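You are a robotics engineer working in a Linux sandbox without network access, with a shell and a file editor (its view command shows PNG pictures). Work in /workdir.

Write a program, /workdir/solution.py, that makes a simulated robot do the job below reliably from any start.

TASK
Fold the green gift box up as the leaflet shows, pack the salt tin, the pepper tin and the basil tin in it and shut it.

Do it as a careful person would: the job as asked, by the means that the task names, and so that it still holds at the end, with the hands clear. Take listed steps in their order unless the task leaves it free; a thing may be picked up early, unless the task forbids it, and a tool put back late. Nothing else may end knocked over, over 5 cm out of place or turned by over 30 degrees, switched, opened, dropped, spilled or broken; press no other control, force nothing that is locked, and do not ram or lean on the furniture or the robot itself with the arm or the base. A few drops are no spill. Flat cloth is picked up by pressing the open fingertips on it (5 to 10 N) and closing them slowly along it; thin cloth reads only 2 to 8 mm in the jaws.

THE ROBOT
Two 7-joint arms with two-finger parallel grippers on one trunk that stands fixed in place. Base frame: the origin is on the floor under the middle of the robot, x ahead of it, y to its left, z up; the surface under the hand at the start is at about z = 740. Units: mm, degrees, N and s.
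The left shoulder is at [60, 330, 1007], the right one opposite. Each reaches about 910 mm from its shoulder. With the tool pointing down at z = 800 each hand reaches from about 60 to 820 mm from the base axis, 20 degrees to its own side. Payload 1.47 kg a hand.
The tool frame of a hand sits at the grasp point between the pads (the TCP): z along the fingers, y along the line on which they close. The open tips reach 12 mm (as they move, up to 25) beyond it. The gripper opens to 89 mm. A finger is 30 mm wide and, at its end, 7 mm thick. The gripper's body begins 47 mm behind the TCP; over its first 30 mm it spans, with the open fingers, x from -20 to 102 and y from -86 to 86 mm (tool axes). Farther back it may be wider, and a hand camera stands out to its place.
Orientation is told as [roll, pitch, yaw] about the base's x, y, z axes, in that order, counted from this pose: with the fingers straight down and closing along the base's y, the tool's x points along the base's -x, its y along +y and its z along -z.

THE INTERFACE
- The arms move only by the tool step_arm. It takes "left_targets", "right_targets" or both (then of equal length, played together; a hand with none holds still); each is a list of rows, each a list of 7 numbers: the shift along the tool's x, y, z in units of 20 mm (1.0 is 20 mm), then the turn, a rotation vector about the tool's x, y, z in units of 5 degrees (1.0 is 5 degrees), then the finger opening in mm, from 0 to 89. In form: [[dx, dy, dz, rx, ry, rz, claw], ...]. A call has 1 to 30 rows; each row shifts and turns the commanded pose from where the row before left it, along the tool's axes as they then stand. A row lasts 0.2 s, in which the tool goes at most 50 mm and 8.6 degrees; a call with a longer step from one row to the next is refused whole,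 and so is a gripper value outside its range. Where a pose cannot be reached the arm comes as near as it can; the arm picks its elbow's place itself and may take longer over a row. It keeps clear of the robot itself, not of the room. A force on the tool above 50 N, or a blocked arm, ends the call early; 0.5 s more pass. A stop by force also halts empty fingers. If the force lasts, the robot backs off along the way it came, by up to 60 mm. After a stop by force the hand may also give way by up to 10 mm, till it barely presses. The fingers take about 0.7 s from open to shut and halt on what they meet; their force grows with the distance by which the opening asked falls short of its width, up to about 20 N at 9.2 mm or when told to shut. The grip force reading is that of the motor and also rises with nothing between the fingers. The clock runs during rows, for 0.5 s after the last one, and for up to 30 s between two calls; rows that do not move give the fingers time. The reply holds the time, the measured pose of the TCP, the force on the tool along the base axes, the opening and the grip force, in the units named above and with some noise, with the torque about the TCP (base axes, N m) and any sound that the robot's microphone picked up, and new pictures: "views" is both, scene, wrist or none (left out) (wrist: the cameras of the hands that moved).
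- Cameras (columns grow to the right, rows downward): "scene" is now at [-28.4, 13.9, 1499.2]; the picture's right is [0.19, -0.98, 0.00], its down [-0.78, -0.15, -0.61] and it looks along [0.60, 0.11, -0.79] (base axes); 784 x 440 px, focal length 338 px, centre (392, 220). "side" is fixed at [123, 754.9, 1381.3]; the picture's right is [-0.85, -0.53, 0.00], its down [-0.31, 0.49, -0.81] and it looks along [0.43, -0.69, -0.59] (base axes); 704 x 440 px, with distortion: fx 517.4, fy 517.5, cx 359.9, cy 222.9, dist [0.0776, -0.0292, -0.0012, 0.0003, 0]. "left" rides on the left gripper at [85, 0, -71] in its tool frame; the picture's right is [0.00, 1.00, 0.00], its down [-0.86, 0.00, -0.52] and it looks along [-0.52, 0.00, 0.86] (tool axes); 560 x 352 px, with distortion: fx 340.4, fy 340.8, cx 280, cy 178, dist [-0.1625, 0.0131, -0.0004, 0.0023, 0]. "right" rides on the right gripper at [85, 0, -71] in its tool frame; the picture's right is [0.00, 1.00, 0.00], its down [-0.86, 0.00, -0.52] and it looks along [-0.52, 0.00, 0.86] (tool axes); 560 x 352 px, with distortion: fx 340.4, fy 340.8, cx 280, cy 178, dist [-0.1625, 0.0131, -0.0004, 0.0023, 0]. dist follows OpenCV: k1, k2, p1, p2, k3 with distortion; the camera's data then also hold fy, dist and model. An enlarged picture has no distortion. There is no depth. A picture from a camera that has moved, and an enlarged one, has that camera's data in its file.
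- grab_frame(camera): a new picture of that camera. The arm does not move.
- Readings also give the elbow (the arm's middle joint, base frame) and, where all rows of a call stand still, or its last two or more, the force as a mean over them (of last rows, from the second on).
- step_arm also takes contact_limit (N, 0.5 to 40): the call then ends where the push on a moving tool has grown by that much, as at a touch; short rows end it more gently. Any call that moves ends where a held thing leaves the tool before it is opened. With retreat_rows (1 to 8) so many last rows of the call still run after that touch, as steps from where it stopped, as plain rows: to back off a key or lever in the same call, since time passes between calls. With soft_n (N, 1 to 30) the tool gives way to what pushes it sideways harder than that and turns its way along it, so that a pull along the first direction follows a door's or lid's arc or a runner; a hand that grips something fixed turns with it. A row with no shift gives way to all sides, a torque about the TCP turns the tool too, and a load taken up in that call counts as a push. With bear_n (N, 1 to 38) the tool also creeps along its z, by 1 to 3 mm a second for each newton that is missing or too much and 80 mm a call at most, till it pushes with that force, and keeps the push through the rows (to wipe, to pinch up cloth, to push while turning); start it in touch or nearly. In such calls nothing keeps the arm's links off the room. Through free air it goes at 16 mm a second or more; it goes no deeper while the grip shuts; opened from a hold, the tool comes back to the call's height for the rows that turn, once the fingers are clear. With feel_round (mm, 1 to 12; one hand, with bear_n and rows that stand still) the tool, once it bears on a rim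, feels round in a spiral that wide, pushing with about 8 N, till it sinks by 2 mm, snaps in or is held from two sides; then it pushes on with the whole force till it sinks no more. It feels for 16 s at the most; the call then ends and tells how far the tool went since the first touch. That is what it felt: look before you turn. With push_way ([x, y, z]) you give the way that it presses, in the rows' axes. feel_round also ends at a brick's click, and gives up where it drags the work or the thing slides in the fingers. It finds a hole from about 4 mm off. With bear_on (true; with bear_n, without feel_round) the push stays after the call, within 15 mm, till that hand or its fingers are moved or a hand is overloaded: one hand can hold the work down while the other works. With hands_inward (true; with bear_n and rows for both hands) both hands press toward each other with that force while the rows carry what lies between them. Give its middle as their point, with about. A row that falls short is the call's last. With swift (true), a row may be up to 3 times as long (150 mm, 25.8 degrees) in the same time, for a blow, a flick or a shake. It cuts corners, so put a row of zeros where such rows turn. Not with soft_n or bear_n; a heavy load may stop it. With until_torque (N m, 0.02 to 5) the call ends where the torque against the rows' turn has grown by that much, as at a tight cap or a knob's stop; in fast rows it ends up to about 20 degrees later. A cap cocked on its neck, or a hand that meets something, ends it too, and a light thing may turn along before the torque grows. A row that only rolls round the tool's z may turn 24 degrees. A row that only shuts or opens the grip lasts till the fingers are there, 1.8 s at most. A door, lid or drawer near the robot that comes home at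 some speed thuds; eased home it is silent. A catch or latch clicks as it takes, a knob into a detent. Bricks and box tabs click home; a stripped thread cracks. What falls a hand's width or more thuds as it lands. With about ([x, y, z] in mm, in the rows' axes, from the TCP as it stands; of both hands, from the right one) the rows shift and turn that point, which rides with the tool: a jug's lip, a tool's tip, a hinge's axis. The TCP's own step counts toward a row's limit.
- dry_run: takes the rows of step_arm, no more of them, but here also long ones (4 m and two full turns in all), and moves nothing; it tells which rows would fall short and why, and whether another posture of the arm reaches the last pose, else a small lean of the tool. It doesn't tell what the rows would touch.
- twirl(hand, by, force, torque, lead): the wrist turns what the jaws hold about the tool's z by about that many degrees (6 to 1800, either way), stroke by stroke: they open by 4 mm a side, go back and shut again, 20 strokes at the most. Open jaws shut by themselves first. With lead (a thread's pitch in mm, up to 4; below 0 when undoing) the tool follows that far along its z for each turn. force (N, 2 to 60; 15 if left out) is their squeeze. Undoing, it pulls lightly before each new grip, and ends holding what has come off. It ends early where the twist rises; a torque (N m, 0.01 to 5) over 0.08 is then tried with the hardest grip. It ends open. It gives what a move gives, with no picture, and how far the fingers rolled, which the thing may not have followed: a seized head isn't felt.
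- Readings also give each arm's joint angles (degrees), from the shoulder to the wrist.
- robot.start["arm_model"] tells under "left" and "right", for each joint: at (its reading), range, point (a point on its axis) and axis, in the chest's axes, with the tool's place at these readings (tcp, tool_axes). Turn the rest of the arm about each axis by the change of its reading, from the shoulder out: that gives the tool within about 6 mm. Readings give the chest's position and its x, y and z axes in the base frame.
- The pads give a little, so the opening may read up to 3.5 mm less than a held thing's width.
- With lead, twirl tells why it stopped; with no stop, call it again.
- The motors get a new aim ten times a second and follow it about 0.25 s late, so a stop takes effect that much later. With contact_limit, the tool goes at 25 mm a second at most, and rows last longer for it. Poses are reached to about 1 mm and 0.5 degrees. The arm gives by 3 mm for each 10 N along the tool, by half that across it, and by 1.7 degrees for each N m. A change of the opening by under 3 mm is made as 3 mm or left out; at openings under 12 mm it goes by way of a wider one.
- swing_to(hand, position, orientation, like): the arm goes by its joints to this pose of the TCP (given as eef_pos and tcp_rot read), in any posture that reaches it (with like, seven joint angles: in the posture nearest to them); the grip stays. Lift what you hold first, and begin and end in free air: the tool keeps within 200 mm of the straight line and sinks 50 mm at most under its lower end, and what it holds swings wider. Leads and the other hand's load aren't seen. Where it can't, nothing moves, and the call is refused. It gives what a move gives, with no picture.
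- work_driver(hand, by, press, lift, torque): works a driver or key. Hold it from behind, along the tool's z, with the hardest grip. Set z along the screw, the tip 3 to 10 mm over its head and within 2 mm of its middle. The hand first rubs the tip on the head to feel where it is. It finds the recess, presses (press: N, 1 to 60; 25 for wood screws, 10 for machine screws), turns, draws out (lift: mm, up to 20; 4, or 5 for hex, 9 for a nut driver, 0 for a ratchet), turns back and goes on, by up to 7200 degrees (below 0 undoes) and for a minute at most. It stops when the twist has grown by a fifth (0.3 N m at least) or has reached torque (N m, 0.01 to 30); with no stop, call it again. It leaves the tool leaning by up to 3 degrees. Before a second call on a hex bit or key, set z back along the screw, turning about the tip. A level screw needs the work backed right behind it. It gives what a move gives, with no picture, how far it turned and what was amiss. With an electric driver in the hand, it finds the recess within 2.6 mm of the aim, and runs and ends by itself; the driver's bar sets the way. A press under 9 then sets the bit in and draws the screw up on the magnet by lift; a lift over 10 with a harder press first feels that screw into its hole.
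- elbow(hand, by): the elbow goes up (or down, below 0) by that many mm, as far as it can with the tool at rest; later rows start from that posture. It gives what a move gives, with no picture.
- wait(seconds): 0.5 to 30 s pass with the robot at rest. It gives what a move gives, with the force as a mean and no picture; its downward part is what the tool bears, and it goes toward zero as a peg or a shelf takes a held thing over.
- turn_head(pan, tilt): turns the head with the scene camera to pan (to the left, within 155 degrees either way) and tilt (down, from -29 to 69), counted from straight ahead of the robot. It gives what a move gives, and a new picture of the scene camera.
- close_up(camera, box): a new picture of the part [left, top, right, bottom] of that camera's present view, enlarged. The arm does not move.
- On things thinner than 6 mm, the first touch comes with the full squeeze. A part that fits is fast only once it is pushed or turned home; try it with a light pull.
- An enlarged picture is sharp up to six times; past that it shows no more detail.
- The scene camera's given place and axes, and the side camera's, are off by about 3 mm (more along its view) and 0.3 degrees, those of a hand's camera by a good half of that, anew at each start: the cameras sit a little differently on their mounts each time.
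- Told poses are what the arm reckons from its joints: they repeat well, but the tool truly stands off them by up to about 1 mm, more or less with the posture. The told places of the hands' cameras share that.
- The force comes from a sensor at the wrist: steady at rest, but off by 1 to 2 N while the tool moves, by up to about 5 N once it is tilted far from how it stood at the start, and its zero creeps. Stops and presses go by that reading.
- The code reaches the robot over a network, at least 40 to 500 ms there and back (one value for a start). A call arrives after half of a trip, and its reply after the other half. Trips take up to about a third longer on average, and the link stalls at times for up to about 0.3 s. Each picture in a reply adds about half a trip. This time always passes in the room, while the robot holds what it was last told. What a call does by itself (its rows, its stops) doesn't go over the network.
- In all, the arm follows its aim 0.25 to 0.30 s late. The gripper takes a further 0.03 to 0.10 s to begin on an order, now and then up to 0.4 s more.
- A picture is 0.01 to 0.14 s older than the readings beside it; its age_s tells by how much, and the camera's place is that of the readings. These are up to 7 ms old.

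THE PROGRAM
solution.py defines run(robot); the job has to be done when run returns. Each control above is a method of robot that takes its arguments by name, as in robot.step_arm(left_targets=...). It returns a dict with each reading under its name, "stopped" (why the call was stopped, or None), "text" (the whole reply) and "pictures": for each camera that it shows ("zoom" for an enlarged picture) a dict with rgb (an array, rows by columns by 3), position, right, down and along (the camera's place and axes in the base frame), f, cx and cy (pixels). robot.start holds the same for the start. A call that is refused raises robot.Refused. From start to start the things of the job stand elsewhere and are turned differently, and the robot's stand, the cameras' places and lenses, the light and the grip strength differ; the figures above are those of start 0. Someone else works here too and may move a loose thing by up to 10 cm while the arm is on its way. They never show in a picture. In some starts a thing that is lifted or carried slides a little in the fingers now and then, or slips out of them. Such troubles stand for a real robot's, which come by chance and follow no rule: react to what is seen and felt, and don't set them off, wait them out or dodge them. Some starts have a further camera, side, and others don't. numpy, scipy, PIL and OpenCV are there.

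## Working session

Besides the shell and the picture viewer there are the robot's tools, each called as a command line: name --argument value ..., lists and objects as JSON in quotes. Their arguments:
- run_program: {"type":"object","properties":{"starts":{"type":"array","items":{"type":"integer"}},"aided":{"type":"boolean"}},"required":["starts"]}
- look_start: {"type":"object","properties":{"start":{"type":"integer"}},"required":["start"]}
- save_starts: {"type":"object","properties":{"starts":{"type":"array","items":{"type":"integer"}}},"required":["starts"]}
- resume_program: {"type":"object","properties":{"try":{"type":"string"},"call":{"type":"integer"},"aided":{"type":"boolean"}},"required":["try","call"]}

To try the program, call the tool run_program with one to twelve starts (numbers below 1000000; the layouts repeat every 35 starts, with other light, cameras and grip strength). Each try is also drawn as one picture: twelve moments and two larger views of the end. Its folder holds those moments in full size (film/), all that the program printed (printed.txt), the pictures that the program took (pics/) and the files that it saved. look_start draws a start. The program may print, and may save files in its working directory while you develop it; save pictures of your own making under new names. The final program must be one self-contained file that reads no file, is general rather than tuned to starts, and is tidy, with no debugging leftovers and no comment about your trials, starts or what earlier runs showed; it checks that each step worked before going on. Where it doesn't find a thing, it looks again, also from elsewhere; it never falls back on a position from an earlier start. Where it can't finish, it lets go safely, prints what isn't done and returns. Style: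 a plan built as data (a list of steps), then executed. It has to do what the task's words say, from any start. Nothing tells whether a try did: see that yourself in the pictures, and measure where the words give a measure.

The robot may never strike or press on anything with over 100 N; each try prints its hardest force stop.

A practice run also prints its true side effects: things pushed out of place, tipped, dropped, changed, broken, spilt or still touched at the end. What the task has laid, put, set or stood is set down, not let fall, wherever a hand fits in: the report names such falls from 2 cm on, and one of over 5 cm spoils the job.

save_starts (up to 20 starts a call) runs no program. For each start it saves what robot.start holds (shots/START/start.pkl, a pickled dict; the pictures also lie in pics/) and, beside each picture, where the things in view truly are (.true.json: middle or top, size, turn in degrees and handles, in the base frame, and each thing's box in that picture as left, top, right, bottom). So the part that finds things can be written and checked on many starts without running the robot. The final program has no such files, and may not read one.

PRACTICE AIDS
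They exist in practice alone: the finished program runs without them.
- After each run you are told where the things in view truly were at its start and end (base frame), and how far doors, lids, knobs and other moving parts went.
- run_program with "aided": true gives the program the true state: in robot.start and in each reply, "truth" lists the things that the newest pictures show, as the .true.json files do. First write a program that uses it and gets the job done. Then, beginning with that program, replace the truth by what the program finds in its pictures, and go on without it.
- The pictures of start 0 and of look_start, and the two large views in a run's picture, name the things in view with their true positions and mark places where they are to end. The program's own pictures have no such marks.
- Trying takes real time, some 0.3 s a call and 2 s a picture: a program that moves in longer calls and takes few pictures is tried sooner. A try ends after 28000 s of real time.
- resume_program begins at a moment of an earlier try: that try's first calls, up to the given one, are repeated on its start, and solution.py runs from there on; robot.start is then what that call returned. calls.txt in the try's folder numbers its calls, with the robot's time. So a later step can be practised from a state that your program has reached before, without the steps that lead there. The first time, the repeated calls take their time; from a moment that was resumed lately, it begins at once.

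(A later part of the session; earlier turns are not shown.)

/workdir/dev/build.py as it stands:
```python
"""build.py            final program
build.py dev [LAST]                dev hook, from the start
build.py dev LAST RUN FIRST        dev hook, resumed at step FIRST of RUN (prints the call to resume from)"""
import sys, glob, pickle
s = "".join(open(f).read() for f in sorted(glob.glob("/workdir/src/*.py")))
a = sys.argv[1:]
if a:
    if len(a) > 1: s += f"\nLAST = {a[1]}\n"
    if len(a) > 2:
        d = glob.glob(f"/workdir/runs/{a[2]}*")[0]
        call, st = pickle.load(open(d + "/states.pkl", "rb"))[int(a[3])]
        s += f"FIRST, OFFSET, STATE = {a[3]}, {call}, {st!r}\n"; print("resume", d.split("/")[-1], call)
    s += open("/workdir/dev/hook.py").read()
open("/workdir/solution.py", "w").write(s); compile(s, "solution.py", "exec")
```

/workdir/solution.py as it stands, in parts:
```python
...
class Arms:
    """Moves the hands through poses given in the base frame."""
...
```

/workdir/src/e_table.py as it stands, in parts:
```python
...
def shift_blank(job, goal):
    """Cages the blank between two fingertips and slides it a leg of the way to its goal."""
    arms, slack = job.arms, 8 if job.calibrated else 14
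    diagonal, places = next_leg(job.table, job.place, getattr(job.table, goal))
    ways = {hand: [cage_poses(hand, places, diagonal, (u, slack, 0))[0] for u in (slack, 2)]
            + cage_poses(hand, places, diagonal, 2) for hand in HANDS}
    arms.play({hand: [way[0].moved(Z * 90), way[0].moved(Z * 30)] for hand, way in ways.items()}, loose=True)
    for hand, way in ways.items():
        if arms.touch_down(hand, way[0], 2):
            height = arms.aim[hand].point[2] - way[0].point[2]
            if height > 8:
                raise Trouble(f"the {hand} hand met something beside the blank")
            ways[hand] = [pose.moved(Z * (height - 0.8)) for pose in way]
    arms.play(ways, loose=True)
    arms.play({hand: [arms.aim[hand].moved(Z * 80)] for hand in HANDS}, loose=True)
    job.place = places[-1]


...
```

```bash
cd /workdir; cat dev/st.sh; dev/st.sh 090_start84 10 1,200 230 | cut -c1-230; python3 dev/build.py dev 2 090_start74 2; cat >> solution.py <<'E'
_c2 = Arms.call
def c2(self, control, **k):
    rep = _c2(self, control, **k)
    if rep.get("stopped") and "limit" in rep["stopped"]:
        print(rep["text"][:1500]); print({a: np.round(b, 2).tolist()[:12] for a, b in k.items()})
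    return rep
Arms.call = c2
E
```

```text
#!/bin/bash
# st.sh RUN STEP [from,to lines] [width] [keepq]
d=$(ls -d /workdir/runs/$1 | head -1); echo "== $(basename $d)"
awk -v s=$2 '/^STEP /{f=($2==s)} f' $d/trace.txt | { if [ -z "$5" ]; then sed -E 's/ q=\[[^]]*\]//g'; else cat; fi; } | sed -E 's/ t=[0-9.]*//; s/stopped in row ([0-9]+) \([a-z]* hand\): /STOP\1 /; s/, /,/g' | sed -n "${3:-1,40}p" | cut -c1-${4:-170}
== 090_start84
STEP 10 fold the left side up and latch it (call 220) table=[387.6,488.2,-301.8]
  [221] take/approach R p=[591,-138,970] F=[-1,1,0] g=85.2  | ba=71 LID=5 rfe=86 rbe=86 ro=49.8 rt=34.1 ri=62.9 @490,49,0
  [222] take/approach R p=[592,-138,909] F=[-1,1,0] g=85.2  | fr=88 ba=71 LID=5 rfe=86 rbe=86 ro=49.8 rt=34.1 ri=62.9 @490,49,0
  [223] take/slide_on R p=[579,-63,867] F=[-1,0,0] g=85.2  | fr=88 ba=71 LID=5 rfe=86 rbe=86 ro=49.8 rt=34.1 ri=62.9 @490,49,0
  [224] slide_on/grip R p=[579,-63,867] F=[-1,0,0] g=3.2  | fr=88 ba=71 LID=4 rfe=86 rbe=86 ro=49.7 rt=34.1 ri=62.9 @488,49,-1^1/0
  [225] slide_on/wait L p=[440,340,1020] F=[0,0,0] g=30.0 R p=[579,-63,867] F=[-1,0,0] g=3.2  | fr=88 ba=71 LID=4 rfe=86 rbe=86 ro=49.7 rt=34.1 ri=62.9 @488,49,-1^1/0
  [226] latch_first_side R p=[579,-63,867] F=[-1,1,0] g=3.2  | fr=88 ba=71 LID=4 rfe=86 rbe=86 ro=49.7 rt=34.1 ri=62.9 @488,49,-1^1/0
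  [227] raise_side/approach L p=[494,289,880] F=[0,1,0] g=0.0  | ba=71 LID=4 rfe=86 rbe=86 ro=49.7 rt=34.1 ri=62.9 @487,49,-1^1/0
  [228] raise_side/approach L p=[494,289,775] F=[0,1,1] g=0.0  | ba=71 LID=4 rbe=86 ro=49.7 rt=34.1 ri=62.9 @487,49,-1^1/0
  [229] latch_first_side/raise_side R p=[580,-86,862] F=[-1,0,2] g=2.9  | ba=70 LID=5 rbe=86 ro=49.6 rt=34.1 ri=62.8 rw=-4 @488,30,-1^1/0
  [230] latch_first_side/raise_side L p=[493,264,767] F=[0,1,0] g=0.0  | ba=70 LID=5 rbe=86 ro=49.6 rt=34.1 ri=62.8 rw=-4 @488,30,-1^1/0
  [231] latch_first_side/raise_side R p=[580,-63,867] F=[0,0,3] g=2.9  | LID=5 lbe=90 rbe=86 ro=49.6 rt=34.1 ri=62.8 rw=6 @478,38,6^2/1
  [232] latch_first_side/raise_side L p=[494,160,852] F=[0,0,1] g=0.0  | LID=5 lfe=87 lbe=90 rbe=86 rt=34.1 ri=62.8 rw=5 @478,38,6^2/1
  [233] latch_first_side/raise_side L p=[504,131,805] F=[0,0,0] g=57.6  | ba=69 LID=5 lfe=87 lbe=90 rbe=86 rt=34.1 ri=62.8 rw=5 @478,38,6^2/1
  [234] latch_first_side/curl L p=[503,130,792] F=[1,0,0] g=21.2  | ba=69 LID=5 lfe=87 lbe=90 rbe=86 ri=62.8 rw=5 @478,38,6^2/1
  [235] latch_first_side/curl L p=[504,132,804] F=[1,0,0] g=57.6  | ba=69 LID=5 lfe=87 lbe=90 rbe=86 rt=34.1 ri=62.8 rw=5 @478,38,6^2/1
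  [236] latch_first_side R p=[540,-63,872] F=[-1,-1,3] g=2.9  | ba=83 LID=9 lfe=87 lbe=90 rbe=86 rt=34.1 ri=62.8 rw=5 @475,42,5^1/1
  [237] press_home/curl L p=[502,131,791] F=[1,0,0] g=14.8  | ba=82 LID=10 lfe=87 lbe=90 rbe=86 rt=34.1 ri=62.8 rw=4 @476,44,4^1/0
  [238] latch_first_side/press_home L p=[502,132,787] F=[0,0,0] g=14.8  | ba=83 LID=10 lfe=87 lbe=90 rbe=86 rt=34.1 ri=62.8 rw=3 @477,45,4^1/0
  [239] press_home/press L p=[503,130,772] F=[0,0,12] g=14.4  | ba=83 LID=10 lfe=87 lbe=90 rbe=86 rt=34.1 ri=62.8 rw=2 @478,45,3^1/0
  [240] press_home/press L p=[503,131,772] F=[1,0,5] g=14.0  | ba=83 lfe=87 lbe=90 rbe=86 rt=34.1 ri=62.8 rw=2 @478,45,3^1/0
  [241] press_home/press L p=[503,132,772] F=[0,3,4] g=3.2  | ba=83 lfe=87 lbe=88 rbe=86 rt=34.1 ri=62.8 rw=3 @478,45,3^1/0
  [242] press_home/press L p=[503,132,771] F=[-6,9,30] g=3.2  | ba=84 lfe=87 lbe=88 rbe=86 rt=34.1 ri=62.8 rw=3 @479,44,3^1/0
  [243] press_home/press L p=[504,131,770] F=[-3,6,29] g=15.2  | ba=84 lfe=87 lbe=89 rbe=86 rt=34.1 ri=62.8 rw=3 @479,44,3^1/1
  [244] latch_first_side/press_home L p=[498,133,776] F=[1,0,0] g=12.7 STOP6 the held thing left the tool;  | ba=84 lfe=87 lbe=89 rbe=86 rt=34.1 ri=62.8 rw=3 @479,45,3^1/0
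  [245] latch_first_side/press_home L p=[503,132,783] F=[1,0,0] g=12.7  | ba=84 LID=8 lfe=87 lbe=89 rbe=86 rt=34.1 ri=62.8 rw=3 @479,45,3^1/0
  [246] press_home/curl L p=[504,130,804] F=[0,0,0] g=57.6  | ba=85 LID=8 lfe=87 lbe=89 rbe=86 rt=34.1 ri=62.7 rw=3 @480,46,3^1/0
  [247] press_home/curl L p=[503,131,791] F=[1,0,0] g=15.6  | ba=85 LID=8 lfe=87 lbe=90 rbe=86 rt=34.1 ri=62.7 rw=2 @480,46,3^1/0
  [248] latch_first_side/press_home L p=[503,132,788] F=[1,0,0] g=15.6  | ba=85 LID=8 lfe=87 lbe=90 rbe=86 rt=34.1 ri=62.7 rw=2 @480,46,3^1/0
  [249] press_home/press L p=[504,131,772] F=[-2,3,14] g=13.7  | ba=85 lfe=87 lbe=90 rbe=86 rt=34.1 ri=62.7 rw=2 @480,45,3^1/0
  [250] press_home/press L p=[503,131,772] F=[2,0,3] g=12.7  | ba=85 lfe=87 lbe=90 rbe=86 rt=34.1 ri=62.7 rw=2 @480,46,3^1/0
  [251] press_home/press L p=[504,132,772] F=[0,3,4] g=3.2  | ba=85 lfe=87 lbe=88 rbe=86 rt=34.1 ri=62.7 rw=2 @480,45,3^1/0
  [252] press_home/press L p=[504,132,772] F=[-7,11,34] g=3.2  | ba=86 lfe=87 lbe=88 rbe=86 rt=34.1 ri=62.7 rw=3 @481,44,3^1/0
  [253] press_home/press L p=[505,131,771] F=[-3,7,31] g=15.6  | ba=86 lfe=87 lbe=90 rbe=86 rt=34.1 ri=62.7 rw=3 @482,44,3^1/1
  [254] latch_first_side/press_home L p=[498,133,775] F=[1,0,0] g=13.3 STOP6 the held thing left the tool;  | ba=86 lfe=87 lbe=90 rbe=86 rt=34.1 ri=62.7 rw=3 @480,45,4^1/0
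  [255] latch_first_side/press_home L p=[503,132,784] F=[0,0,0] g=13.3  | ba=86 LID=7 lfe=87 lbe=90 rbe=86 rt=34.1 ri=62.7 rw=3 @480,45,4^1/0
  [256] press_home/curl L p=[505,131,804] F=[0,0,0] g=58.4  | ba=86 LID=7 lfe=87 lbe=90 rbe=86 rt=34.1 ri=62.7 rw=3 @480,46,3^1/0
  [257] press_home/curl L p=[503,130,791] F=[1,0,0] g=14.8  | ba=86 LID=7 lfe=87 lbe=90 rbe=86 rt=34.1 ri=62.7 rw=3 @480,46,3^1/0
  [258] latch_first_side/press_home L p=[503,132,787] F=[1,0,0] g=14.8  | ba=86 LID=7 lfe=87 lbe=90 rbe=86 rt=34.1 ri=62.7 rw=3 @480,46,3^1/0
  [259] press_home/press L p=[503,131,772] F=[-1,3,16] g=14.0  | ba=86 lfe=87 lbe=90 rbe=86 rt=34.1 ri=62.7 rw=3 @481,46,3^1/0
  [260] press_home/press L p=[503,131,772] F=[1,0,4] g=13.3  | ba=86 lfe=87 lbe=90 rbe=86 rt=34.1 ri=62.7 rw=3 @481,46,3^1/0
  [261] press_home/press L p=[504,133,772] F=[1,3,5] g=3.2  | ba=86 lfe=87 lbe=87 rbe=86 rt=34.1 ri=62.7 rw=3 @481,45,3^1/0
  [262] press_home/press L p=[504,132,771] F=[-7,13,37] g=3.2  | ba=87 lfe=87 lbe=87 rbe=86 rt=34.0 ri=62.7 rw=3 @481,45,3^1/0
  [263] press_home/press L p=[505,130,770] F=[-4,9,36] g=15.6  | ba=87 lfe=87 lbe=90 rbe=86 rt=34.0 ri=62.7 rw=3 @482,44,3^1/1
  [264] latch_first_side/press_home L p=[504,130,772] F=[0,0,3] g=13.3 STOP3 the held thing left the tool;  | ba=87 LID=6 lfe=87 lbe=90 rbe=86 rt=34.0 ri=62.7 rw=3 @481,45,3^1/1
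  [265] latch_first_side/press_home L p=[504,132,783] F=[1,0,0] g=13.3  | ba=86 LID=6 lfe=87 lbe=90 rbe=86 rt=34.0 ri=62.7 rw=3 @482,45,3^1/0
  [266] press_home/curl L p=[505,132,803] F=[0,0,0] g=57.6  | ba=86 LID=6 lfe=87 lbe=90 rbe=86 rt=34.0 ri=62.7 rw=2 @482,45,3^1/0
  [267] press_home/leave_sprung L p=[510,170,822] F=[0,0,0] g=87.6  | LID=6 lfe=87 lbe=90 rbe=86 rt=34.0 ri=62.7 rw=2 @482,45,3^1/0
  [268] press_home/leave_sprung L p=[509,219,881] F=[0,0,1] g=87.6  | LID=6 lbe=90 rfe=86 rbe=86 ro=49.6 rt=34.0 ri=62.7 rw=2 @482,45,2^1/0
  [269] let_go/grip R p=[540,-63,872] F=[-1,0,0] g=84.8  | LID=6 lbe=90 rfe=86 rbe=86 ro=49.4 rt=34.0 ri=62.7 @482,46,2
  [270] let_go L p=[466,271,934] F=[0,0,1] g=87.6  | fr=88 ba=80 LID=6 rfe=86 rbe=86 ro=49.4 rt=34.0 ri=62.7 @482,46,2
  [271] let_go R p=[538,-138,914] F=[-1,1,0] g=84.8  | LID=6 rfe=86 rbe=86 ro=49.4 rt=34.0 ri=62.7 @482,46,2
  [272] rest/lift L p=[466,271,1021] F=[0,0,0] g=87.6  | fr=88 ba=80 LID=6 rfe=86 rbe=86 ro=49.4 rt=34.0 ri=62.7 @482,46,2
  [273] rest L p=[441,341,1021] F=[1,1,0] g=87.6  | fr=88 ba=80 LID=6 rfe=86 rbe=86 ro=49.4 rt=34.0 ri=62.7 @482,46,2
  [274] rest L p=[440,340,1020] F=[0,0,1] g=87.6  | fr=88 ba=80 LID=6 rfe=86 rbe=86 ro=49.4 rt=34.0 ri=62.7 @482,46,2
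  [275] rest/lift R p=[538,-137,1021] F=[0,0,0] g=84.8  | ba=80 LID=6 rfe=86 rbe=86 ro=49.4 rt=34.0 ri=62.7 @482,46,2
  [276] rest R p=[440,-340,1021] F=[0,1,0] g=84.8  | LID=6 lfe=87 lbe=90 rt=34.0 ri=62.7 @482,46,2
  [277] rest R p=[440,-340,1019] F=[-1,0,0] g=84.8  | LID=6 lfe=87 lbe=90 rt=34.0 ri=62.7 @482,46,2
  [278] close_up
LOOK [278] [481.1,43.8,2.2] err=[-0.9,-2.2,0.2] fr=89/88? ba=85/80? LID=-1/6 lfe=86/87 lbe=90/90 lo=0/0 lt=3/1 li=-3/1 rfe=85/86? rbe=77/86? ro=49/49? rt=53/34 ri=45/63 2.1s
  [279] take/approach R p=[560,-138,970] F=[0,0,0] g=84.8  | ba=80 LID=6 rfe=86 rbe=86 ro=49.4 rt=34.0 ri=62.7 @482,46,2
  [280] take/approach R p=[559,-137,914] F=[-1,1,0] g=84.8  | fr=88 ba=80 LID=6 rfe=86 rbe=86 ro=49.4 rt=34.0 ri=62.7 @482,46,2
  [281] take/slide_on R p=[552,-63,872] F=[-1,0,0] g=84.8  | fr=88 ba=80 LID=6 rfe=86 rbe=86 ro=49.4 rt=34.0 ri=62.7 @482,46,2
  [282] slide_on/grip R p=[552,-63,872] F=[-1,0,0] g=3.2  | fr=88 ba=79 LID=4 rfe=86 rbe=86 ro=49.4 rt=34.0 ri=62.7 @477,46,1^1/0
  [283] slide_on/wait L p=[440,340,1020] F=[0,0,1] g=87.6 R p=[552,-63,871] F=[-1,0,0] g=3.2  | fr=88 ba=79 LID=4 rfe=86 rbe=86 ro=49.4 rt=34.0 ri=62.7 @477,46,1^1/0
  [284] latch_first_side R p=[572,-62,867] F=[-1,1,-1] g=3.2  | fr=88 ba=70 LID=4 rfe=86 rbe=86 ro=49.4 rt=34.0 ri=62.7 @477,46,1^1/1
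  [285] raise_side/approach L p=[476,286,880] F=[0,1,1] g=0.0  | ba=70 LID=4 rfe=86 rbe=86 ro=49.4 rt=34.0 ri=62.7 @477,46,1^1/1
  [286] raise_side/approach L p=[476,287,776] F=[0,0,1] g=0.0  | ba=70 LID=4 rbe=86 ro=49.4 rt=34.0 ri=62.7 @476,46,2^1/1
  [287] latch_first_side/raise_side R p=[574,-86,862] F=[-1,0,-1] g=3.2  | ba=70 LID=4 rbe=86 ro=49.4 rt=34.0 ri=62.7 @478,44,1^18/11
  [288] latch_first_side/raise_side L p=[477,262,768] F=[0,1,2] g=0.0  | LID=4 lfe=87 rbe=86 ro=49.4 rt=34.0 ri=62.7 @477,44,1^18/11
  [289] latch_first_side/raise_side R p=[572,-62,868] F=[0,0,0] g=3.2  | LID=4 lfe=87 lo=11.7 lt=6.2 li=5.4 rbe=86 ro=49.4 rt=34.0 ri=62.7 @476,45,2^4/1
  [290] latch_first_side/raise_side L p=[481,158,852] F=[0,1,1] g=0.0  | LID=4 lfe=89 lbe=90 lo=84.8 lt=5.9 li=5.0 rbe=86 rt=34.0 ri=62.7 rw=3 @473,41,5^7/4
  [291] latch_first_side/raise_side L p=[492,129,804] F=[0,1,3] g=58.4  | fr=88 ba=79 lfe=90 lbe=93 lo=90.4 lt=56.0 li=42.8 rbe=86 ri=62.7 @485,44,2^1/0
  [292] latch_first_side/curl L p=[490,128,793] F=[0,3,4] g=22.0  | fr=88 ba=78 lfe=89 lbe=90 lo=89.5 lt=56.7 li=105.4 rbe=86 ri=62.6 @484,45,2
  [293] latch_first_side/curl L p=[492,130,803] F=[-1,3,0] g=58.8  | fr=88 ba=76 lfe=89 lbe=88 lo=85.4 lt=38.7 li=68.2 rbe=86 ri=62.6 @482,45,2^1/0
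  [294] latch_first_side R p=[535,-64,872] F=[0,-2,0] g=3.2  | ba=90 lfe=89 lbe=89 lo=87.6 lt=38.1 li=66.6 rbe=87 rt=34.0 ri=62.6 @482,45,1^1/0
  [295] press_home/curl L p=[490,129,792] F=[0,3,3] g=12.7  | ba=91 lfe=90 lbe=90 lo=90.0 lt=61.0 li=113.8 rbe=87 rt=34.0 ri=62.6 @483,44,2^1/0
  [296] latch_first_side/press_home L p=[490,129,788] F=[1,1,3] g=12.3  | ba=91 lfe=90 lbe=90 lo=90.1 lt=59.8 li=115.7 rbe=87 rt=34.0 ri=62.6 @482,45,2^1/0
  [297] press_home/press L p=[490,129,781] F=[-1,4,14] g=12.7  | ba=91 lfe=90 lbe=90 lo=89.8 lt=69.5 li=106.6 rbe=87 rt=34.0 ri=62.6 @482,46,1^1/0
  [298] press_home/press L p=[490,129,781] F=[0,1,4] g=12.7  | ba=91 lfe=90 lbe=90 lo=89.7 lt=69.5 li=106.6 rbe=87 rt=34.0 ri=62.6 @482,46,1^1/0
  [299] press_home/press L p=[490,130,781] F=[2,3,2] g=9.6  | ba=91 lfe=90 lbe=90 lo=90.0 lt=69.3 li=110.7 rbe=87 rt=34.0 ri=62.6 @482,46,1^1/0
  [300] press_home/press L p=[490,130,781] F=[-4,12,29] g=9.6  | ba=91 lfe=90 lbe=90 lo=90.3 lt=69.5 li=110.5 rbe=87 rt=34.0 ri=62.6 @482,45,1^1/0
  [301] press_home/press L p=[490,128,778] F=[-4,8,30] g=14.0  heard: click,click | fr=88 ba=91 lfe=90 lbe=90 lo=90.4 lt=91.9 li=88.3 rt=34.0 ri=62.6 @482,45,1^1/0
  [302] latch_first_side/press_home L p=[489,131,780] F=[3,0,6] g=13.7  | ba=91 lfe=90 lbe=90 lo=89.5 lt=91.0 li=88.4 rbe=87 rt=34.0 ri=62.6 @481,46,2^1/0
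  [303] release/grip L p=[488,131,781] F=[1,1,1] g=25.6  | ba=91 lfe=90 lbe=90 lo=89.6 lt=91.0 li=88.4 rbe=87 rt=34.0 ri=62.6 @481,45,2^1/0
  [304] press_home/release L p=[435,129,863] F=[0,0,0] g=25.6  | LID=2 lfe=90 lbe=90 lo=89.6 lt=91.0 li=88.4 rbe=87 rt=34.0 ri=62.6 @481,46,2^1/0
  [305] rest/lift L p=[433,127,1013] F=[1,0,1] g=25.6  | fr=88 ba=91 LID=2 rfe=86 rbe=87 ro=49.4 rt=34.0 ri=62.6 @481,46,2^1/0
  [306] latch_first_side/rest L p=[430,340,1015] F=[0,1,1] g=25.6  | fr=88 ba=91 LID=2 rfe=86 rbe=87 ro=49.4 rt=34.0 ri=62.6 @481,46,2^1/0
  [307] latch_first_side/rest L p=[440,340,1020] F=[0,0,0] g=25.6  | fr=88 ba=91 LID=2 rfe=86 rbe=87 ro=49.4 rt=34.0 ri=62.6 @481,45,2^1/0
  [308] release/grip R p=[534,-64,872] F=[-1,1,-1] g=69.5  | fr=88 ba=91 LID=2 rfe=86 rbe=87 ro=49.4 rt=34.0 ri=62.6 @481,45,2
  [309] latch_first_side/release R p=[535,-138,915] F=[0,0,-1] g=69.5  | fr=88 ba=91 LID=2 rfe=86 rbe=87 ro=49.4 rt=34.0 ri=62.6 @481,45,2
  [310] rest/lift R p=[536,-139,1019] F=[-1,0,0] g=69.5  | ba=91 LID=2 lt=91.0 rfe=86 rbe=87 ro=49.4 rt=34.0 ri=62.6 @481,45,2
  [311] rest R p=[440,-341,1019] F=[0,0,0] g=69.5  | LID=2 lfe=90 lbe=90 lo=89.6 lt=91.0 li=88.4 rt=34.0 ri=62.6 @481,45,2
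  [312] rest R p=[440,-340,1020] F=[0,0,0] g=69.5  | LID=2 lfe=90 lbe=90 lo=89.6 lt=91.0 li=88.4 rt=34.0 ri=62.6 @481,45,2
  [313] close_up
LOOK [313] [479.1,43.2,2.2] err=[-1.9,-1.8,0.2] LID=2/2 rfe=86/86? rbe=77/87? ro=50/49? rt=52/34 ri=42/63 1.2s
resume 090_start74 51
```

resume_program --try "090_start74" --call 51 --aided true

```text
start 74: the program ran to its end; ended at 106 s after 13 calls; force stops 0; side effects: none; picture: runs/091_start74/film.png
truly, at the start (base frame, mm): green gift box middle [516.0, 43.0, 741.0], turned -33.0 degrees; salt tin middle [458.0, 357.0, 749.0], turned 99.0 degrees; green gift box inside top [518.0, 46.0, 743.0], turned -33.0 degrees; pepper tin middle [570.0, -216.0, 749.0], turned 127.0 degrees; basil tin middle [444.0, -220.0, 749.0], turned -122.0 degrees; green gift box left back ear middle [471.0, 173.0, 741.0], turned to 0.0 degrees (shut 90.0, open 0.0); green gift box left wall top middle [386.0, 128.0, 741.0], turned to -0.0 degrees (shut 90.0, open 0.0); green gift box left outer wall middle [415.0, 109.0, 741.0], turned to -0.0 degrees (shut 90.0, open 0.0); green gift box left inner wall middle [357.0, 146.0, 741.0], turned to 0.0 degrees (shut 90.0, open 0.0); green gift box left lid wing middle [525.0, 240.0, 741.0], turned to 0.0 degrees (shut 90.0, open 0.0); green gift box back wall middle [563.0, 115.0, 741.0], turned to -0.0 degrees (shut 90.0, open 0.0); green gift box left front ear middle [379.0, 32.0, 741.0], turned to -0.0 degrees (shut 90.0, open 0.0); green gift box lid middle [608.0, 185.0, 741.0], turned to -0.0 degrees (shut 90.0, open 0.0); green gift box front wall middle [469.0, -28.0, 741.0], turned to 0.0 degrees (shut 90.0, open 0.0); green gift box right front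 ear middle [561.0, -87.0, 741.0], turned to -0.0 degrees (shut 90.0, open 0.0); green gift box tuck flap middle [652.0, 252.0, 741.0], turned to -0.0 degrees (shut 90.0, open 0.0)
truly, at the end (base frame, mm): green gift box middle [490.0, 50.0, 742.0], turned -88.0 degrees; salt tin middle [458.0, 357.0, 749.0], turned 99.0 degrees; green gift box inside top [494.0, 50.0, 743.0], turned -88.0 degrees; pepper tin middle [577.0, -245.0, 749.0], turned -180.0 degrees; basil tin middle [441.0, -235.0, 749.0], turned 0.0 degrees; green gift box left inner wall middle [484.0, 239.0, 742.0], turned to 0.0 degrees (shut 90.0, open 0.0); green gift box left wall top middle [485.0, 205.0, 742.0], turned to 0.0 degrees (shut 90.0, open 0.0); green gift box left outer wall middle [487.0, 170.0, 742.0], turned to -0.0 degrees (shut 90.0, open 0.0); green gift box left front ear middle [403.0, 156.0, 742.0], turned to 0.0 degrees (shut 90.0, open 0.0); green gift box right inner wall middle [496.0, -139.0, 742.0], turned to 0.0 degrees (shut 90.0, open 0.0); green gift box left back ear middle [571.0, 162.0, 742.0], turned to 0.1 degrees (shut 90.0, open 0.0); green gift box right wall top middle [495.0, -105.0, 742.0], turned to 0.0 degrees (shut 90.0, open 0.0); green gift box right outer wall middle [494.0, -70.0, 742.0], turned to -0.0 degrees (shut 90.0, open 0.0); green gift box right front ear middle [410.0, -61.0, 742.0], turned to 0.1 degrees (shut 90.0, open 0.0); green gift box left lid wing middle [657.0, 156.0, 742.0], turned to 0.0 degrees (shut 90.0, open 0.0); green gift box front wall middle [405.0, 48.0, 742.0], turned to -0.0 degrees (shut 90.0, open 0.0)
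truly, parts that move: green gift box left back ear turns from 90 (shut) to 0 (open) degrees: 0 at the start, 0 to 0.1 on the way, 0.1 at the end; green gift box left wall top turns from 90 (shut) to 0 (open) degrees: -0 at the start, -0 to -0 on the way, 0 at the end; green gift box left outer wall turns from 90 (shut) to 0 (open) degrees: -0 at the start, -0 to -0 on the way, -0 at the end; green gift box left inner wall turns from 90 (shut) to 0 (open) degrees: 0 at the start, 0 to 0 on the way, 0 at the end; green gift box left lid wing turns from 90 (shut) to 0 (open) degrees: 0 at the start, 0 to 0 on the way, 0 at the end; green gift box back wall turns from 90 (shut) to 0 (open) degrees: -0 at the start, -0 to -0 on the way, -0 at the end; green gift box left front ear turns from 90 (shut) to 0 (open) degrees: -0 at the start, -0 to -0 on the way, 0 at the end; green gift box lid turns from 90 (shut) to 0 (open) degrees: -0 at the start, -0 to -0 on the way, -0 at the end
ok 64
```

```bash
cd /workdir; for f in runs/0[789]*/trace.txt; do grep "press_home/press" $f | awk 'NR%5==3' | grep -o " g=[0-9.]*"; done | sort | uniq -c
```

```text
      7  g=10.0
      1  g=10.1
      6  g=10.3
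      5  g=10.4
      1  g=10.5
      3  g=10.7
      1  g=10.8
      1  g=10.9
      2  g=11.1
      2  g=11.5
      1  g=11.7
      1  g=12.6
      1  g=12.9
      1  g=13.9
      2  g=14.8
      1  g=15.2
      3  g=3.2
      1  g=35.5
      4  g=9.1
      8  g=9.2
      3  g=9.3
      2  g=9.4
      2  g=9.5
     13  g=9.6
      8  g=9.7
      2  g=9.9
```

```bash
cd /workdir; sed -i 's/    arms.play(ways, loose=True)/    arms.play(ways, loose=True, contact_limit=20)/' src/e_table.py; python3 dev/build.py dev
```

```text
(no output)
```

run_program --starts '[107,110,111,113,114,115,116,123,121,109,105,106]' --aided true

```text
start 107: the program ran to its end; ended at 1063 s after 557 calls; force stops 0; side effects: none; picture: runs/092_start107/film.png
truly, at the start (base frame, mm): green gift box middle [588.0, 29.0, 741.0], turned -173.0 degrees; salt tin middle [536.0, 239.0, 749.0], turned -74.0 degrees; green gift box inside top [589.0, 25.0, 743.0], turned -173.0 degrees; pepper tin middle [542.0, -304.0, 749.0], turned 0.0 degrees; basil tin middle [552.0, -385.0, 749.0], turned 28.0 degrees; green gift box tuck flap middle [619.0, -218.0, 741.0], turned to -0.0 degrees (shut 90.0, open 0.0); green gift box right lid wing middle [509.0, -151.0, 741.0], turned to 0.0 degrees (shut 90.0, open 0.0); green gift box lid middle [609.0, -139.0, 741.0], turned to -0.0 degrees (shut 90.0, open 0.0); green gift box right front ear middle [470.0, 100.0, 741.0], turned to -0.0 degrees (shut 90.0, open 0.0); green gift box left lid wing middle [708.0, -127.0, 741.0], turned to 0.0 degrees (shut 90.0, open 0.0); green gift box front wall middle [578.0, 114.0, 741.0], turned to 0.0 degrees (shut 90.0, open 0.0); green gift box right wall top middle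 [434.0, 11.0, 741.0], turned to 0.0 degrees (shut 90.0, open 0.0); green gift box right outer wall middle [469.0, 15.0, 741.0], turned to -0.0 degrees (shut 90.0, open 0.0); green gift box right inner wall middle [400.0, 6.0, 741.0], turned to 0.0 degrees (shut 90.0, open 0.0); green gift box right back ear middle [490.0, -67.0, 741.0], turned to 0.0 degrees (shut 90.0, open 0.0); green gift box back wall middle [599.0, -56.0, 741.0], turned to -0.0 degrees (shut 90.0, open 0.0)
truly, at the end (base frame, mm): green gift box middle [478.0, -52.0, 741.0], turned -91.0 degrees; salt tin middle [486.0, -8.0, 752.0], turned 178.0 degrees; green gift box inside top [482.0, -52.0, 743.0], turned -91.0 degrees; pepper tin middle [485.0, -92.0, 752.0], turned 0.0 degrees; basil tin middle [483.0, -50.0, 752.0], turned -1.0 degrees; green gift box right wall top middle [477.0, -137.0, 805.0], turned to 90.0 degrees (shut 90.0, open 0.0); green gift box right outer wall middle [477.0, -140.0, 773.0], turned to 89.6 degrees (shut 90.0, open 0.0); green gift box right front ear middle [447.0, -136.0, 772.0], turned to 89.5 degrees (shut 90.0, open 0.0); green gift box right lid wing middle [478.0, -129.0, 779.0], turned to 89.1 degrees (shut 90.0, open 0.0); green gift box right inner wall middle [477.0, -133.0, 774.0], turned to 89.3 degrees (shut 90.0, open 0.0); green gift box right back ear middle [507.0, -137.0, 771.0], turned to 89.5 degrees (shut 90.0, open 0.0); green gift box lid middle [479.0, -52.0, 802.0], turned to 91.4 degrees (shut 90.0, open 0.0); green gift box left wall top middle [480.0, 34.0, 804.0], turned to 92.9 degrees (shut 90.0, open 0.0); green gift box front wall middle [424.0, -51.0, 773.0], turned to 89.2 degrees (shut 90.0, open 0.0); green gift box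 tuck flap middle [427.0, -51.0, 772.0], turned to 88.2 degrees (shut 90.0, open 0.0); green gift box back wall middle [532.0, -52.0, 773.0], turned to 91.2 degrees (shut 90.0, open 0.0)
truly, parts that move: green gift box tuck flap turns from 90 (shut) to 0 (open) degrees: -0 at the start, -0.4 to 120.3 on the way, 88.2 at the end; green gift box right lid wing turns from 90 (shut) to 0 (open) degrees: 0 at the start, -2.1 to 149.5 on the way, 89.1 at the end; green gift box lid turns from 90 (shut) to 0 (open) degrees: -0 at the start, -23.6 to 91.4 on the way, 91.4 at the end; green gift box right front ear turns from 90 (shut) to 0 (open) degrees: -0 at the start, -47 to 147.7 on the way, 89.5 at the end; green gift box left lid wing turns from 90 (shut) to 0 (open) degrees: 0 at the start, 0 to 151.3 on the way, 89.6 at the end; green gift box front wall turns from 90 (shut) to 0 (open) degrees: 0 at the start, 0 to 151.6 on the way, 89.2 at the end; green gift box right wall top turns from 90 (shut) to 0 (open) degrees: 0 at the start, 0 to 91.4 on the way, 90 at the end; green gift box right outer wall turns from 90 (shut) to 0 (open) degrees: -0 at the start, -0 to 90.4 on the way, 89.6 at the end
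Trouble in 'move tins out of the way': the right hand has no proper hold
ok 557

start 110: the program ran to its end; ended at 1138 s after 597 calls; force stops 0; side effects: none; picture: runs/092_start110/film.png
truly, at the start (base frame, mm): green gift box middle [469.0, -56.0, 741.0], turned -101.0 degrees; salt tin middle [376.0, 243.0, 749.0], turned -24.0 degrees; green gift box inside top [472.0, -57.0, 743.0], turned -101.0 degrees; pepper tin middle [341.0, -255.0, 749.0], turned 132.0 degrees; basil tin middle [599.0, -263.0, 749.0], turned 136.0 degrees; green gift box left inner wall middle [503.0, 129.0, 741.0], turned to 0.0 degrees (shut 90.0, open 0.0); green gift box left wall top middle [497.0, 96.0, 741.0], turned to 0.0 degrees (shut 90.0, open 0.0); green gift box left front ear middle [406.0, 66.0, 741.0], turned to -0.0 degrees (shut 90.0, open 0.0); green gift box left outer wall middle [491.0, 62.0, 741.0], turned to -0.0 degrees (shut 90.0, open 0.0); green gift box right inner wall middle [434.0, -242.0, 741.0], turned to 0.0 degrees (shut 90.0, open 0.0); green gift box right wall top middle [440.0, -209.0, 741.0], turned to 0.0 degrees (shut 90.0, open 0.0); green gift box left back ear middle [571.0, 35.0, 741.0], turned to 0.0 degrees (shut 90.0, open 0.0); green gift box right outer wall middle [446.0, -174.0, 741.0], turned to -0.0 degrees (shut 90.0, open 0.0); green gift box front wall middle [385.0, -41.0, 741.0], turned to 0.0 degrees (shut 90.0, open 0.0); green gift box right back ear middle [531.0, -179.0, 741.0], turned to 0.0 degrees (shut 90.0, open 0.0); green gift box right front ear middle [366.0, -148.0, 741.0], turned to -0.0 degrees (shut 90.0, open 0.0)
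truly, at the end (base frame, mm): green gift box middle [472.0, -3.0, 741.0], turned -89.0 degrees; salt tin middle [479.0, 39.0, 752.0], turned -2.0 degrees; green gift box inside top [476.0, -3.0, 743.0], turned -89.0 degrees; pepper tin middle [481.0, -47.0, 752.0], turned -179.0 degrees; basil tin middle [480.0, -4.0, 752.0], turned -180.0 degrees; green gift box right wall top middle [473.0, -89.0, 805.0], turned to 89.9 degrees (shut 90.0, open 0.0); green gift box left wall top middle [472.0, 82.0, 805.0], turned to 88.6 degrees (shut 90.0, open 0.0); green gift box right outer wall middle [473.0, -92.0, 773.0], turned to 89.6 degrees (shut 90.0, open 0.0); green gift box right front ear middle [443.0, -89.0, 772.0], turned to 89.5 degrees (shut 90.0, open 0.0); green gift box right lid wing middle [474.0, -80.0, 779.0], turned to 90.2 degrees (shut 90.0, open 0.0); green gift box right inner wall middle [473.0, -85.0, 774.0], turned to 89.4 degrees (shut 90.0, open 0.0); green gift box left outer wall middle [471.0, 85.0, 773.0], turned to 89.6 degrees (shut 90.0, open 0.0); green gift box left front ear middle [441.0, 81.0, 772.0], turned to 89.5 degrees (shut 90.0, open 0.0); green gift box right back ear middle [503.0, -88.0, 771.0], turned to 89.5 degrees (shut 90.0, open 0.0); green gift box left lid wing middle [473.0, 74.0, 779.0], turned to 89.7 degrees (shut 90.0, open 0.0); green gift box left inner wall middle [472.0, 78.0, 774.0], turned to 90.7 degrees (shut 90.0, open 0.0)
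truly, parts that move: green gift box left inner wall turns from 90 (shut) to 0 (open) degrees: 0 at the start, 0 to 112.6 on the way, 90.7 at the end; green gift box left wall top turns from 90 (shut) to 0 (open) degrees: 0 at the start, 0 to 90.9 on the way, 88.6 at the end; green gift box left front ear turns from 90 (shut) to 0 (open) degrees: -0 at the start, -78.6 to 147.2 on the way, 89.5 at the end; green gift box left outer wall turns from 90 (shut) to 0 (open) degrees: -0 at the start, -0 to 90.4 on the way, 89.6 at the end; green gift box right inner wall turns from 90 (shut) to 0 (open) degrees: 0 at the start, 0 to 116.8 on the way, 89.4 at the end; green gift box right wall top turns from 90 (shut) to 0 (open) degrees: 0 at the start, 0 to 91.2 on the way, 89.9 at the end; green gift box left back ear turns from 90 (shut) to 0 (open) degrees: 0 at the start, 0 to 151.5 on the way, 89.5 at the end; green gift box right outer wall turns from 90 (shut) to 0 (open) degrees: -0 at the start, -0 to 90.4 on the way, 89.6 at the end
ok 597

start 111: the program ran to its end; ended at 1063 s after 543 calls; force stops 0; side effects: none; picture: runs/092_start111/film.png
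truly, at the start (base frame, mm): green gift box middle [543.0, -40.0, 741.0], turned -63.0 degrees; salt tin middle [520.0, 290.0, 749.0], turned -26.0 degrees; green gift box inside top [547.0, -38.0, 743.0], turned -63.0 degrees; pepper tin middle [519.0, -369.0, 749.0], turned 157.0 degrees; basil tin middle [774.0, -264.0, 749.0], turned -160.0 degrees; green gift box left wall top middle [474.0, 99.0, 741.0], turned to 0.0 degrees (shut 90.0, open 0.0); green gift box left outer wall middle [489.0, 68.0, 741.0], turned to -0.0 degrees (shut 90.0, open 0.0); green gift box left inner wall middle [458.0, 129.0, 741.0], turned to 0.0 degrees (shut 90.0, open 0.0); green gift box left front ear middle [419.0, 20.0, 741.0], turned to -0.0 degrees (shut 90.0, open 0.0); green gift box left back ear middle [570.0, 95.0, 741.0], turned to 0.0 degrees (shut 90.0, open 0.0); green gift box right front ear middle [517.0, -175.0, 741.0], turned to -0.0 degrees (shut 90.0, open 0.0); green gift box front wall middle [467.0, -78.0, 741.0], turned to 0.0 degrees (shut 90.0, open 0.0); green gift box right inner wall middle [628.0, -209.0, 741.0], turned to 0.0 degrees (shut 90.0, open 0.0); green gift box back wall middle [620.0, -1.0, 741.0], turned to -0.0 degrees (shut 90.0, open 0.0); green gift box right wall top middle [613.0, -178.0, 741.0], turned to 0.0 degrees (shut 90.0, open 0.0); green gift box left lid wing middle [650.0, 126.0, 741.0], turned to 0.0 degrees (shut 90.0, open 0.0)
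truly, at the end (base frame, mm): green gift box middle [480.0, -30.0, 741.0], turned -90.0 degrees; salt tin middle [485.0, 16.0, 752.0], turned -1.0 degrees; green gift box inside top [484.0, -30.0, 743.0], turned -90.0 degrees; basil tin middle [485.0, -29.0, 752.0], turned -180.0 degrees; green gift box right wall top middle [480.0, -115.0, 805.0], turned to 90.0 degrees (shut 90.0, open 0.0); green gift box right outer wall middle [480.0, -118.0, 773.0], turned to 89.6 degrees (shut 90.0, open 0.0); green gift box right front ear middle [450.0, -115.0, 772.0], turned to 89.5 degrees (shut 90.0, open 0.0); green gift box right lid wing middle [481.0, -107.0, 780.0], turned to 89.3 degrees (shut 90.0, open 0.0); green gift box right inner wall middle [480.0, -111.0, 774.0], turned to 89.3 degrees (shut 90.0, open 0.0); green gift box right back ear middle [510.0, -115.0, 771.0], turned to 89.5 degrees (shut 90.0, open 0.0); green gift box left wall top middle [481.0, 55.0, 805.0], turned to 88.2 degrees (shut 90.0, open 0.0); green gift box left outer wall middle [481.0, 59.0, 773.0], turned to 89.6 degrees (shut 90.0, open 0.0); green gift box left front ear middle [450.0, 55.0, 772.0], turned to 89.5 degrees (shut 90.0, open 0.0); green gift box lid middle [481.0, -30.0, 803.0], turned to 90.8 degrees (shut 90.0, open 0.0); green gift box left inner wall middle [481.0, 52.0, 774.0], turned to 91.2 degrees (shut 90.0, open 0.0); green gift box left lid wing middle [482.0, 47.0, 780.0], turned to 90.8 degrees (shut 90.0, open 0.0)
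truly, parts that move: green gift box left wall top turns from 90 (shut) to 0 (open) degrees: 0 at the start, 0 to 91.1 on the way, 88.2 at the end; green gift box left outer wall turns from 90 (shut) to 0 (open) degrees: -0 at the start, -0 to 90.4 on the way, 89.6 at the end; green gift box left inner wall turns from 90 (shut) to 0 (open) degrees: 0 at the start, 0 to 113.9 on the way, 91.2 at the end; green gift box left front ear turns from 90 (shut) to 0 (open) degrees: -0 at the start, -27.9 to 145.1 on the way, 89.5 at the end; green gift box left back ear turns from 90 (shut) to 0 (open) degrees: 0 at the start, 0 to 152.2 on the way, 89.5 at the end; green gift box right front ear turns from 90 (shut) to 0 (open) degrees: -0 at the start, -27.9 to 146.4 on the way, 89.5 at the end; green gift box front wall turns from 90 (shut) to 0 (open) degrees: 0 at the start, 0 to 146.9 on the way, 89.2 at the end; green gift box right inner wall turns from 90 (shut) to 0 (open) degrees: 0 at the start, 0 to 116 on the way, 89.3 at the end
ok 543

start 113: the program ran to its end; ended at 1125 s after 546 calls; force stops 0; side effects: none; picture: runs/092_start113/film.png
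truly, at the start (base frame, mm): green gift box middle [535.0, -75.0, 741.0], turned -46.0 degrees; salt tin middle [524.0, 284.0, 749.0], turned 92.0 degrees; green gift box inside top [538.0, -73.0, 743.0], turned -46.0 degrees; pepper tin middle [538.0, -284.0, 749.0], turned 19.0 degrees; basil tin middle [726.0, -303.0, 749.0], turned 56.0 degrees; green gift box right front ear middle [549.0, -212.0, 741.0], turned to -0.0 degrees (shut 90.0, open 0.0); green gift box left inner wall middle [404.0, 62.0, 741.0], turned to 0.0 degrees (shut 90.0, open 0.0); green gift box right inner wall middle [665.0, -212.0, 741.0], turned to 0.0 degrees (shut 90.0, open 0.0); green gift box right wall top middle [642.0, -187.0, 741.0], turned to 0.0 degrees (shut 90.0, open 0.0); green gift box left wall top middle [428.0, 37.0, 741.0], turned to 0.0 degrees (shut 90.0, open 0.0); green gift box left back ear middle [521.0, 61.0, 741.0], turned to 0.0 degrees (shut 90.0, open 0.0); green gift box right outer wall middle [618.0, -162.0, 741.0], turned to -0.0 degrees (shut 90.0, open 0.0); green gift box left outer wall middle [452.0, 12.0, 741.0], turned to -0.0 degrees (shut 90.0, open 0.0); green gift box left lid wing middle [589.0, 114.0, 741.0], turned to 0.0 degrees (shut 90.0, open 0.0); green gift box front wall middle [473.0, -134.0, 741.0], turned to 0.0 degrees (shut 90.0, open 0.0); green gift box left front ear middle [399.0, -55.0, 741.0], turned to -0.0 degrees (shut 90.0, open 0.0)
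truly, at the end (base frame, mm): green gift box middle [479.0, -4.0, 741.0], turned -90.0 degrees; salt tin middle [483.0, 41.0, 752.0], turned -1.0 degrees; green gift box inside top [483.0, -4.0, 743.0], turned -90.0 degrees; pepper tin middle [484.0, -45.0, 752.0], turned 1.0 degrees; basil tin middle [485.0, -3.0, 752.0], turned -180.0 degrees; green gift box right wall top middle [478.0, -89.0, 805.0], turned to 89.4 degrees (shut 90.0, open 0.0); green gift box left wall top middle [479.0, 82.0, 805.0], turned to 88.3 degrees (shut 90.0, open 0.0); green gift box right outer wall middle [478.0, -92.0, 773.0], turned to 89.6 degrees (shut 90.0, open 0.0); green gift box right front ear middle [448.0, -89.0, 772.0], turned to 89.5 degrees (shut 90.0, open 0.0); green gift box right lid wing middle [479.0, -81.0, 779.0], turned to 89.2 degrees (shut 90.0, open 0.0); green gift box right inner wall middle [478.0, -85.0, 774.0], turned to 90.0 degrees (shut 90.0, open 0.0); green gift box left outer wall middle [479.0, 85.0, 773.0], turned to 89.6 degrees (shut 90.0, open 0.0); green gift box left front ear middle [449.0, 82.0, 772.0], turned to 89.5 degrees (shut 90.0, open 0.0); green gift box right back ear middle [508.0, -89.0, 771.0], turned to 89.5 degrees (shut 90.0, open 0.0); green gift box left lid wing middle [480.0, 73.0, 779.0], turned to 90.2 degrees (shut 90.0, open 0.0); green gift box left inner wall middle [479.0, 78.0, 774.0], turned to 91.0 degrees (shut 90.0, open 0.0)
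truly, parts that move: green gift box right front ear turns from 90 (shut) to 0 (open) degrees: -0 at the start, -43.5 to 148.4 on the way, 89.5 at the end; green gift box left inner wall turns from 90 (shut) to 0 (open) degrees: 0 at the start, 0 to 113.7 on the way, 91 at the end; green gift box right inner wall turns from 90 (shut) to 0 (open) degrees: 0 at the start, 0 to 115.8 on the way, 90 at the end; green gift box right wall top turns from 90 (shut) to 0 (open) degrees: 0 at the start, 0 to 90.6 on the way, 89.4 at the end; green gift box left wall top turns from 90 (shut) to 0 (open) degrees: 0 at the start, 0 to 91.5 on the way, 88.3 at the end; green gift box left back ear turns from 90 (shut) to 0 (open) degrees: 0 at the start, 0 to 151 on the way, 89.5 at the end; green gift box right outer wall turns from 90 (shut) to 0 (open) degrees: -0 at the start, -0 to 90.4 on the way, 89.6 at the end; green gift box left outer wall turns from 90 (shut) to 0 (open) degrees: -0 at the start, -0 to 90.4 on the way, 89.6 at the end
ok 546

start 114: the program ran to its end; ended at 1060 s after 545 calls; force stops 0; side effects: none; picture: runs/092_start114/film.png
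truly, at the start (base frame, mm): green gift box middle [534.0, -63.0, 741.0], turned -93.0 degrees; salt tin middle [572.0, 237.0, 749.0], turned 156.0 degrees; green gift box inside top [538.0, -63.0, 743.0], turned -93.0 degrees; pepper tin middle [464.0, -324.0, 749.0], turned 143.0 degrees; basil tin middle [544.0, -438.0, 749.0], turned 162.0 degrees; green gift box left front ear middle [455.0, 50.0, 741.0], turned to -0.0 degrees (shut 90.0, open 0.0); green gift box left wall top middle [541.0, 92.0, 741.0], turned to 0.0 degrees (shut 90.0, open 0.0); green gift box left inner wall middle [543.0, 126.0, 741.0], turned to 0.0 degrees (shut 90.0, open 0.0); green gift box left outer wall middle [539.0, 57.0, 741.0], turned to -0.0 degrees (shut 90.0, open 0.0); green gift box front wall middle [449.0, -58.0, 741.0], turned to 0.0 degrees (shut 90.0, open 0.0); green gift box left back ear middle [623.0, 42.0, 741.0], turned to 0.0 degrees (shut 90.0, open 0.0); green gift box right inner wall middle [525.0, -251.0, 741.0], turned to 0.0 degrees (shut 90.0, open 0.0); green gift box back wall middle [619.0, -67.0, 741.0], turned to -0.0 degrees (shut 90.0, open 0.0); green gift box right wall top middle [526.0, -217.0, 741.0], turned to 0.0 degrees (shut 90.0, open 0.0); green gift box right front ear middle [444.0, -167.0, 741.0], turned to -0.0 degrees (shut 90.0, open 0.0); green gift box right outer wall middle [528.0, -182.0, 741.0], turned to -0.0 degrees (shut 90.0, open 0.0)
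truly, at the end (base frame, mm): green gift box middle [482.0, -52.0, 741.0], turned -90.0 degrees; salt tin middle [486.0, -10.0, 752.0], turned 180.0 degrees; green gift box inside top [486.0, -52.0, 743.0], turned -90.0 degrees; pepper tin middle [488.0, -94.0, 752.0], turned -179.0 degrees; basil tin middle [486.0, -52.0, 752.0], turned -180.0 degrees; green gift box right wall top middle [483.0, -137.0, 804.0], turned to 90.8 degrees (shut 90.0, open 0.0); green gift box right outer wall middle [483.0, -141.0, 773.0], turned to 89.6 degrees (shut 90.0, open 0.0); green gift box right front ear middle [452.0, -138.0, 772.0], turned to 89.5 degrees (shut 90.0, open 0.0); green gift box right lid wing middle [483.0, -130.0, 780.0], turned to 89.1 degrees (shut 90.0, open 0.0); green gift box right inner wall middle [483.0, -134.0, 773.0], turned to 88.5 degrees (shut 90.0, open 0.0); green gift box right back ear middle [512.0, -137.0, 771.0], turned to 89.5 degrees (shut 90.0, open 0.0); green gift box lid middle [482.0, -52.0, 803.0], turned to 90.7 degrees (shut 90.0, open 0.0); green gift box left wall top middle [482.0, 33.0, 805.0], turned to 89.7 degrees (shut 90.0, open 0.0); green gift box tuck flap middle [431.0, -53.0, 773.0], turned to 88.9 degrees (shut 90.0, open 0.0); green gift box front wall middle [428.0, -53.0, 773.0], turned to 89.2 degrees (shut 90.0, open 0.0); green gift box back wall middle [535.0, -52.0, 773.0], turned to 91.2 degrees (shut 90.0, open 0.0)
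truly, parts that move: green gift box left front ear turns from 90 (shut) to 0 (open) degrees: -0 at the start, -27.9 to 147.8 on the way, 89.5 at the end; green gift box left wall top turns from 90 (shut) to 0 (open) degrees: 0 at the start, 0 to 92.2 on the way, 89.7 at the end; green gift box left inner wall turns from 90 (shut) to 0 (open) degrees: 0 at the start, 0 to 113.6 on the way, 89.6 at the end; green gift box left outer wall turns from 90 (shut) to 0 (open) degrees: -0 at the start, -0 to 90.4 on the way, 89.6 at the end; green gift box front wall turns from 90 (shut) to 0 (open) degrees: 0 at the start, 0 to 147 on the way, 89.2 at the end; green gift box left back ear turns from 90 (shut) to 0 (open) degrees: 0 at the start, -1.4 to 151.6 on the way, 89.5 at the end; green gift box right inner wall turns from 90 (shut) to 0 (open) degrees: 0 at the start, 0 to 116.3 on the way, 88.5 at the end; green gift box back wall turns from 90 (shut) to 0 (open) degrees: -0 at the start, -0 to 135.8 on the way, 91.2 at the end
ok 545

start 115: the program ran to its end; ended at 1315 s after 561 calls; force stops 0; side effects: none; picture: runs/092_start115/film.png
truly, at the start (base frame, mm): green gift box middle [628.0, 2.0, 741.0], turned 54.0 degrees; salt tin middle [501.0, 272.0, 749.0], turned -4.0 degrees; green gift box inside top [625.0, 4.0, 743.0], turned 54.0 degrees; pepper tin middle [535.0, -314.0, 749.0], turned 77.0 degrees; basil tin middle [739.0, -298.0, 749.0], turned 158.0 degrees; green gift box tuck flap middle [427.0, 149.0, 741.0], turned to -0.0 degrees (shut 90.0, open 0.0); green gift box lid middle [491.0, 102.0, 741.0], turned to -0.0 degrees (shut 90.0, open 0.0); green gift box right lid wing middle [551.0, 183.0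, 741.0], turned to 0.0 degrees (shut 90.0, open 0.0); green gift box left lid wing middle [432.0, 21.0, 741.0], turned to 0.0 degrees (shut 90.0, open 0.0); green gift box back wall middle [559.0, 52.0, 741.0], turned to -0.0 degrees (shut 90.0, open 0.0); green gift box left inner wall middle [516.0, -151.0, 741.0], turned to 0.0 degrees (shut 90.0, open 0.0); green gift box right back ear middle [625.0, 139.0, 741.0], turned to 0.0 degrees (shut 90.0, open 0.0); green gift box left wall top middle [536.0, -123.0, 741.0], turned to 0.0 degrees (shut 90.0, open 0.0); green gift box left back ear middle [496.0, -36.0, 741.0], turned to 0.0 degrees (shut 90.0, open 0.0); green gift box left outer wall middle [557.0, -95.0, 741.0], turned to -0.0 degrees (shut 90.0, open 0.0); green gift box left front ear middle [631.0, -136.0, 741.0], turned to -0.0 degrees (shut 90.0, open 0.0)
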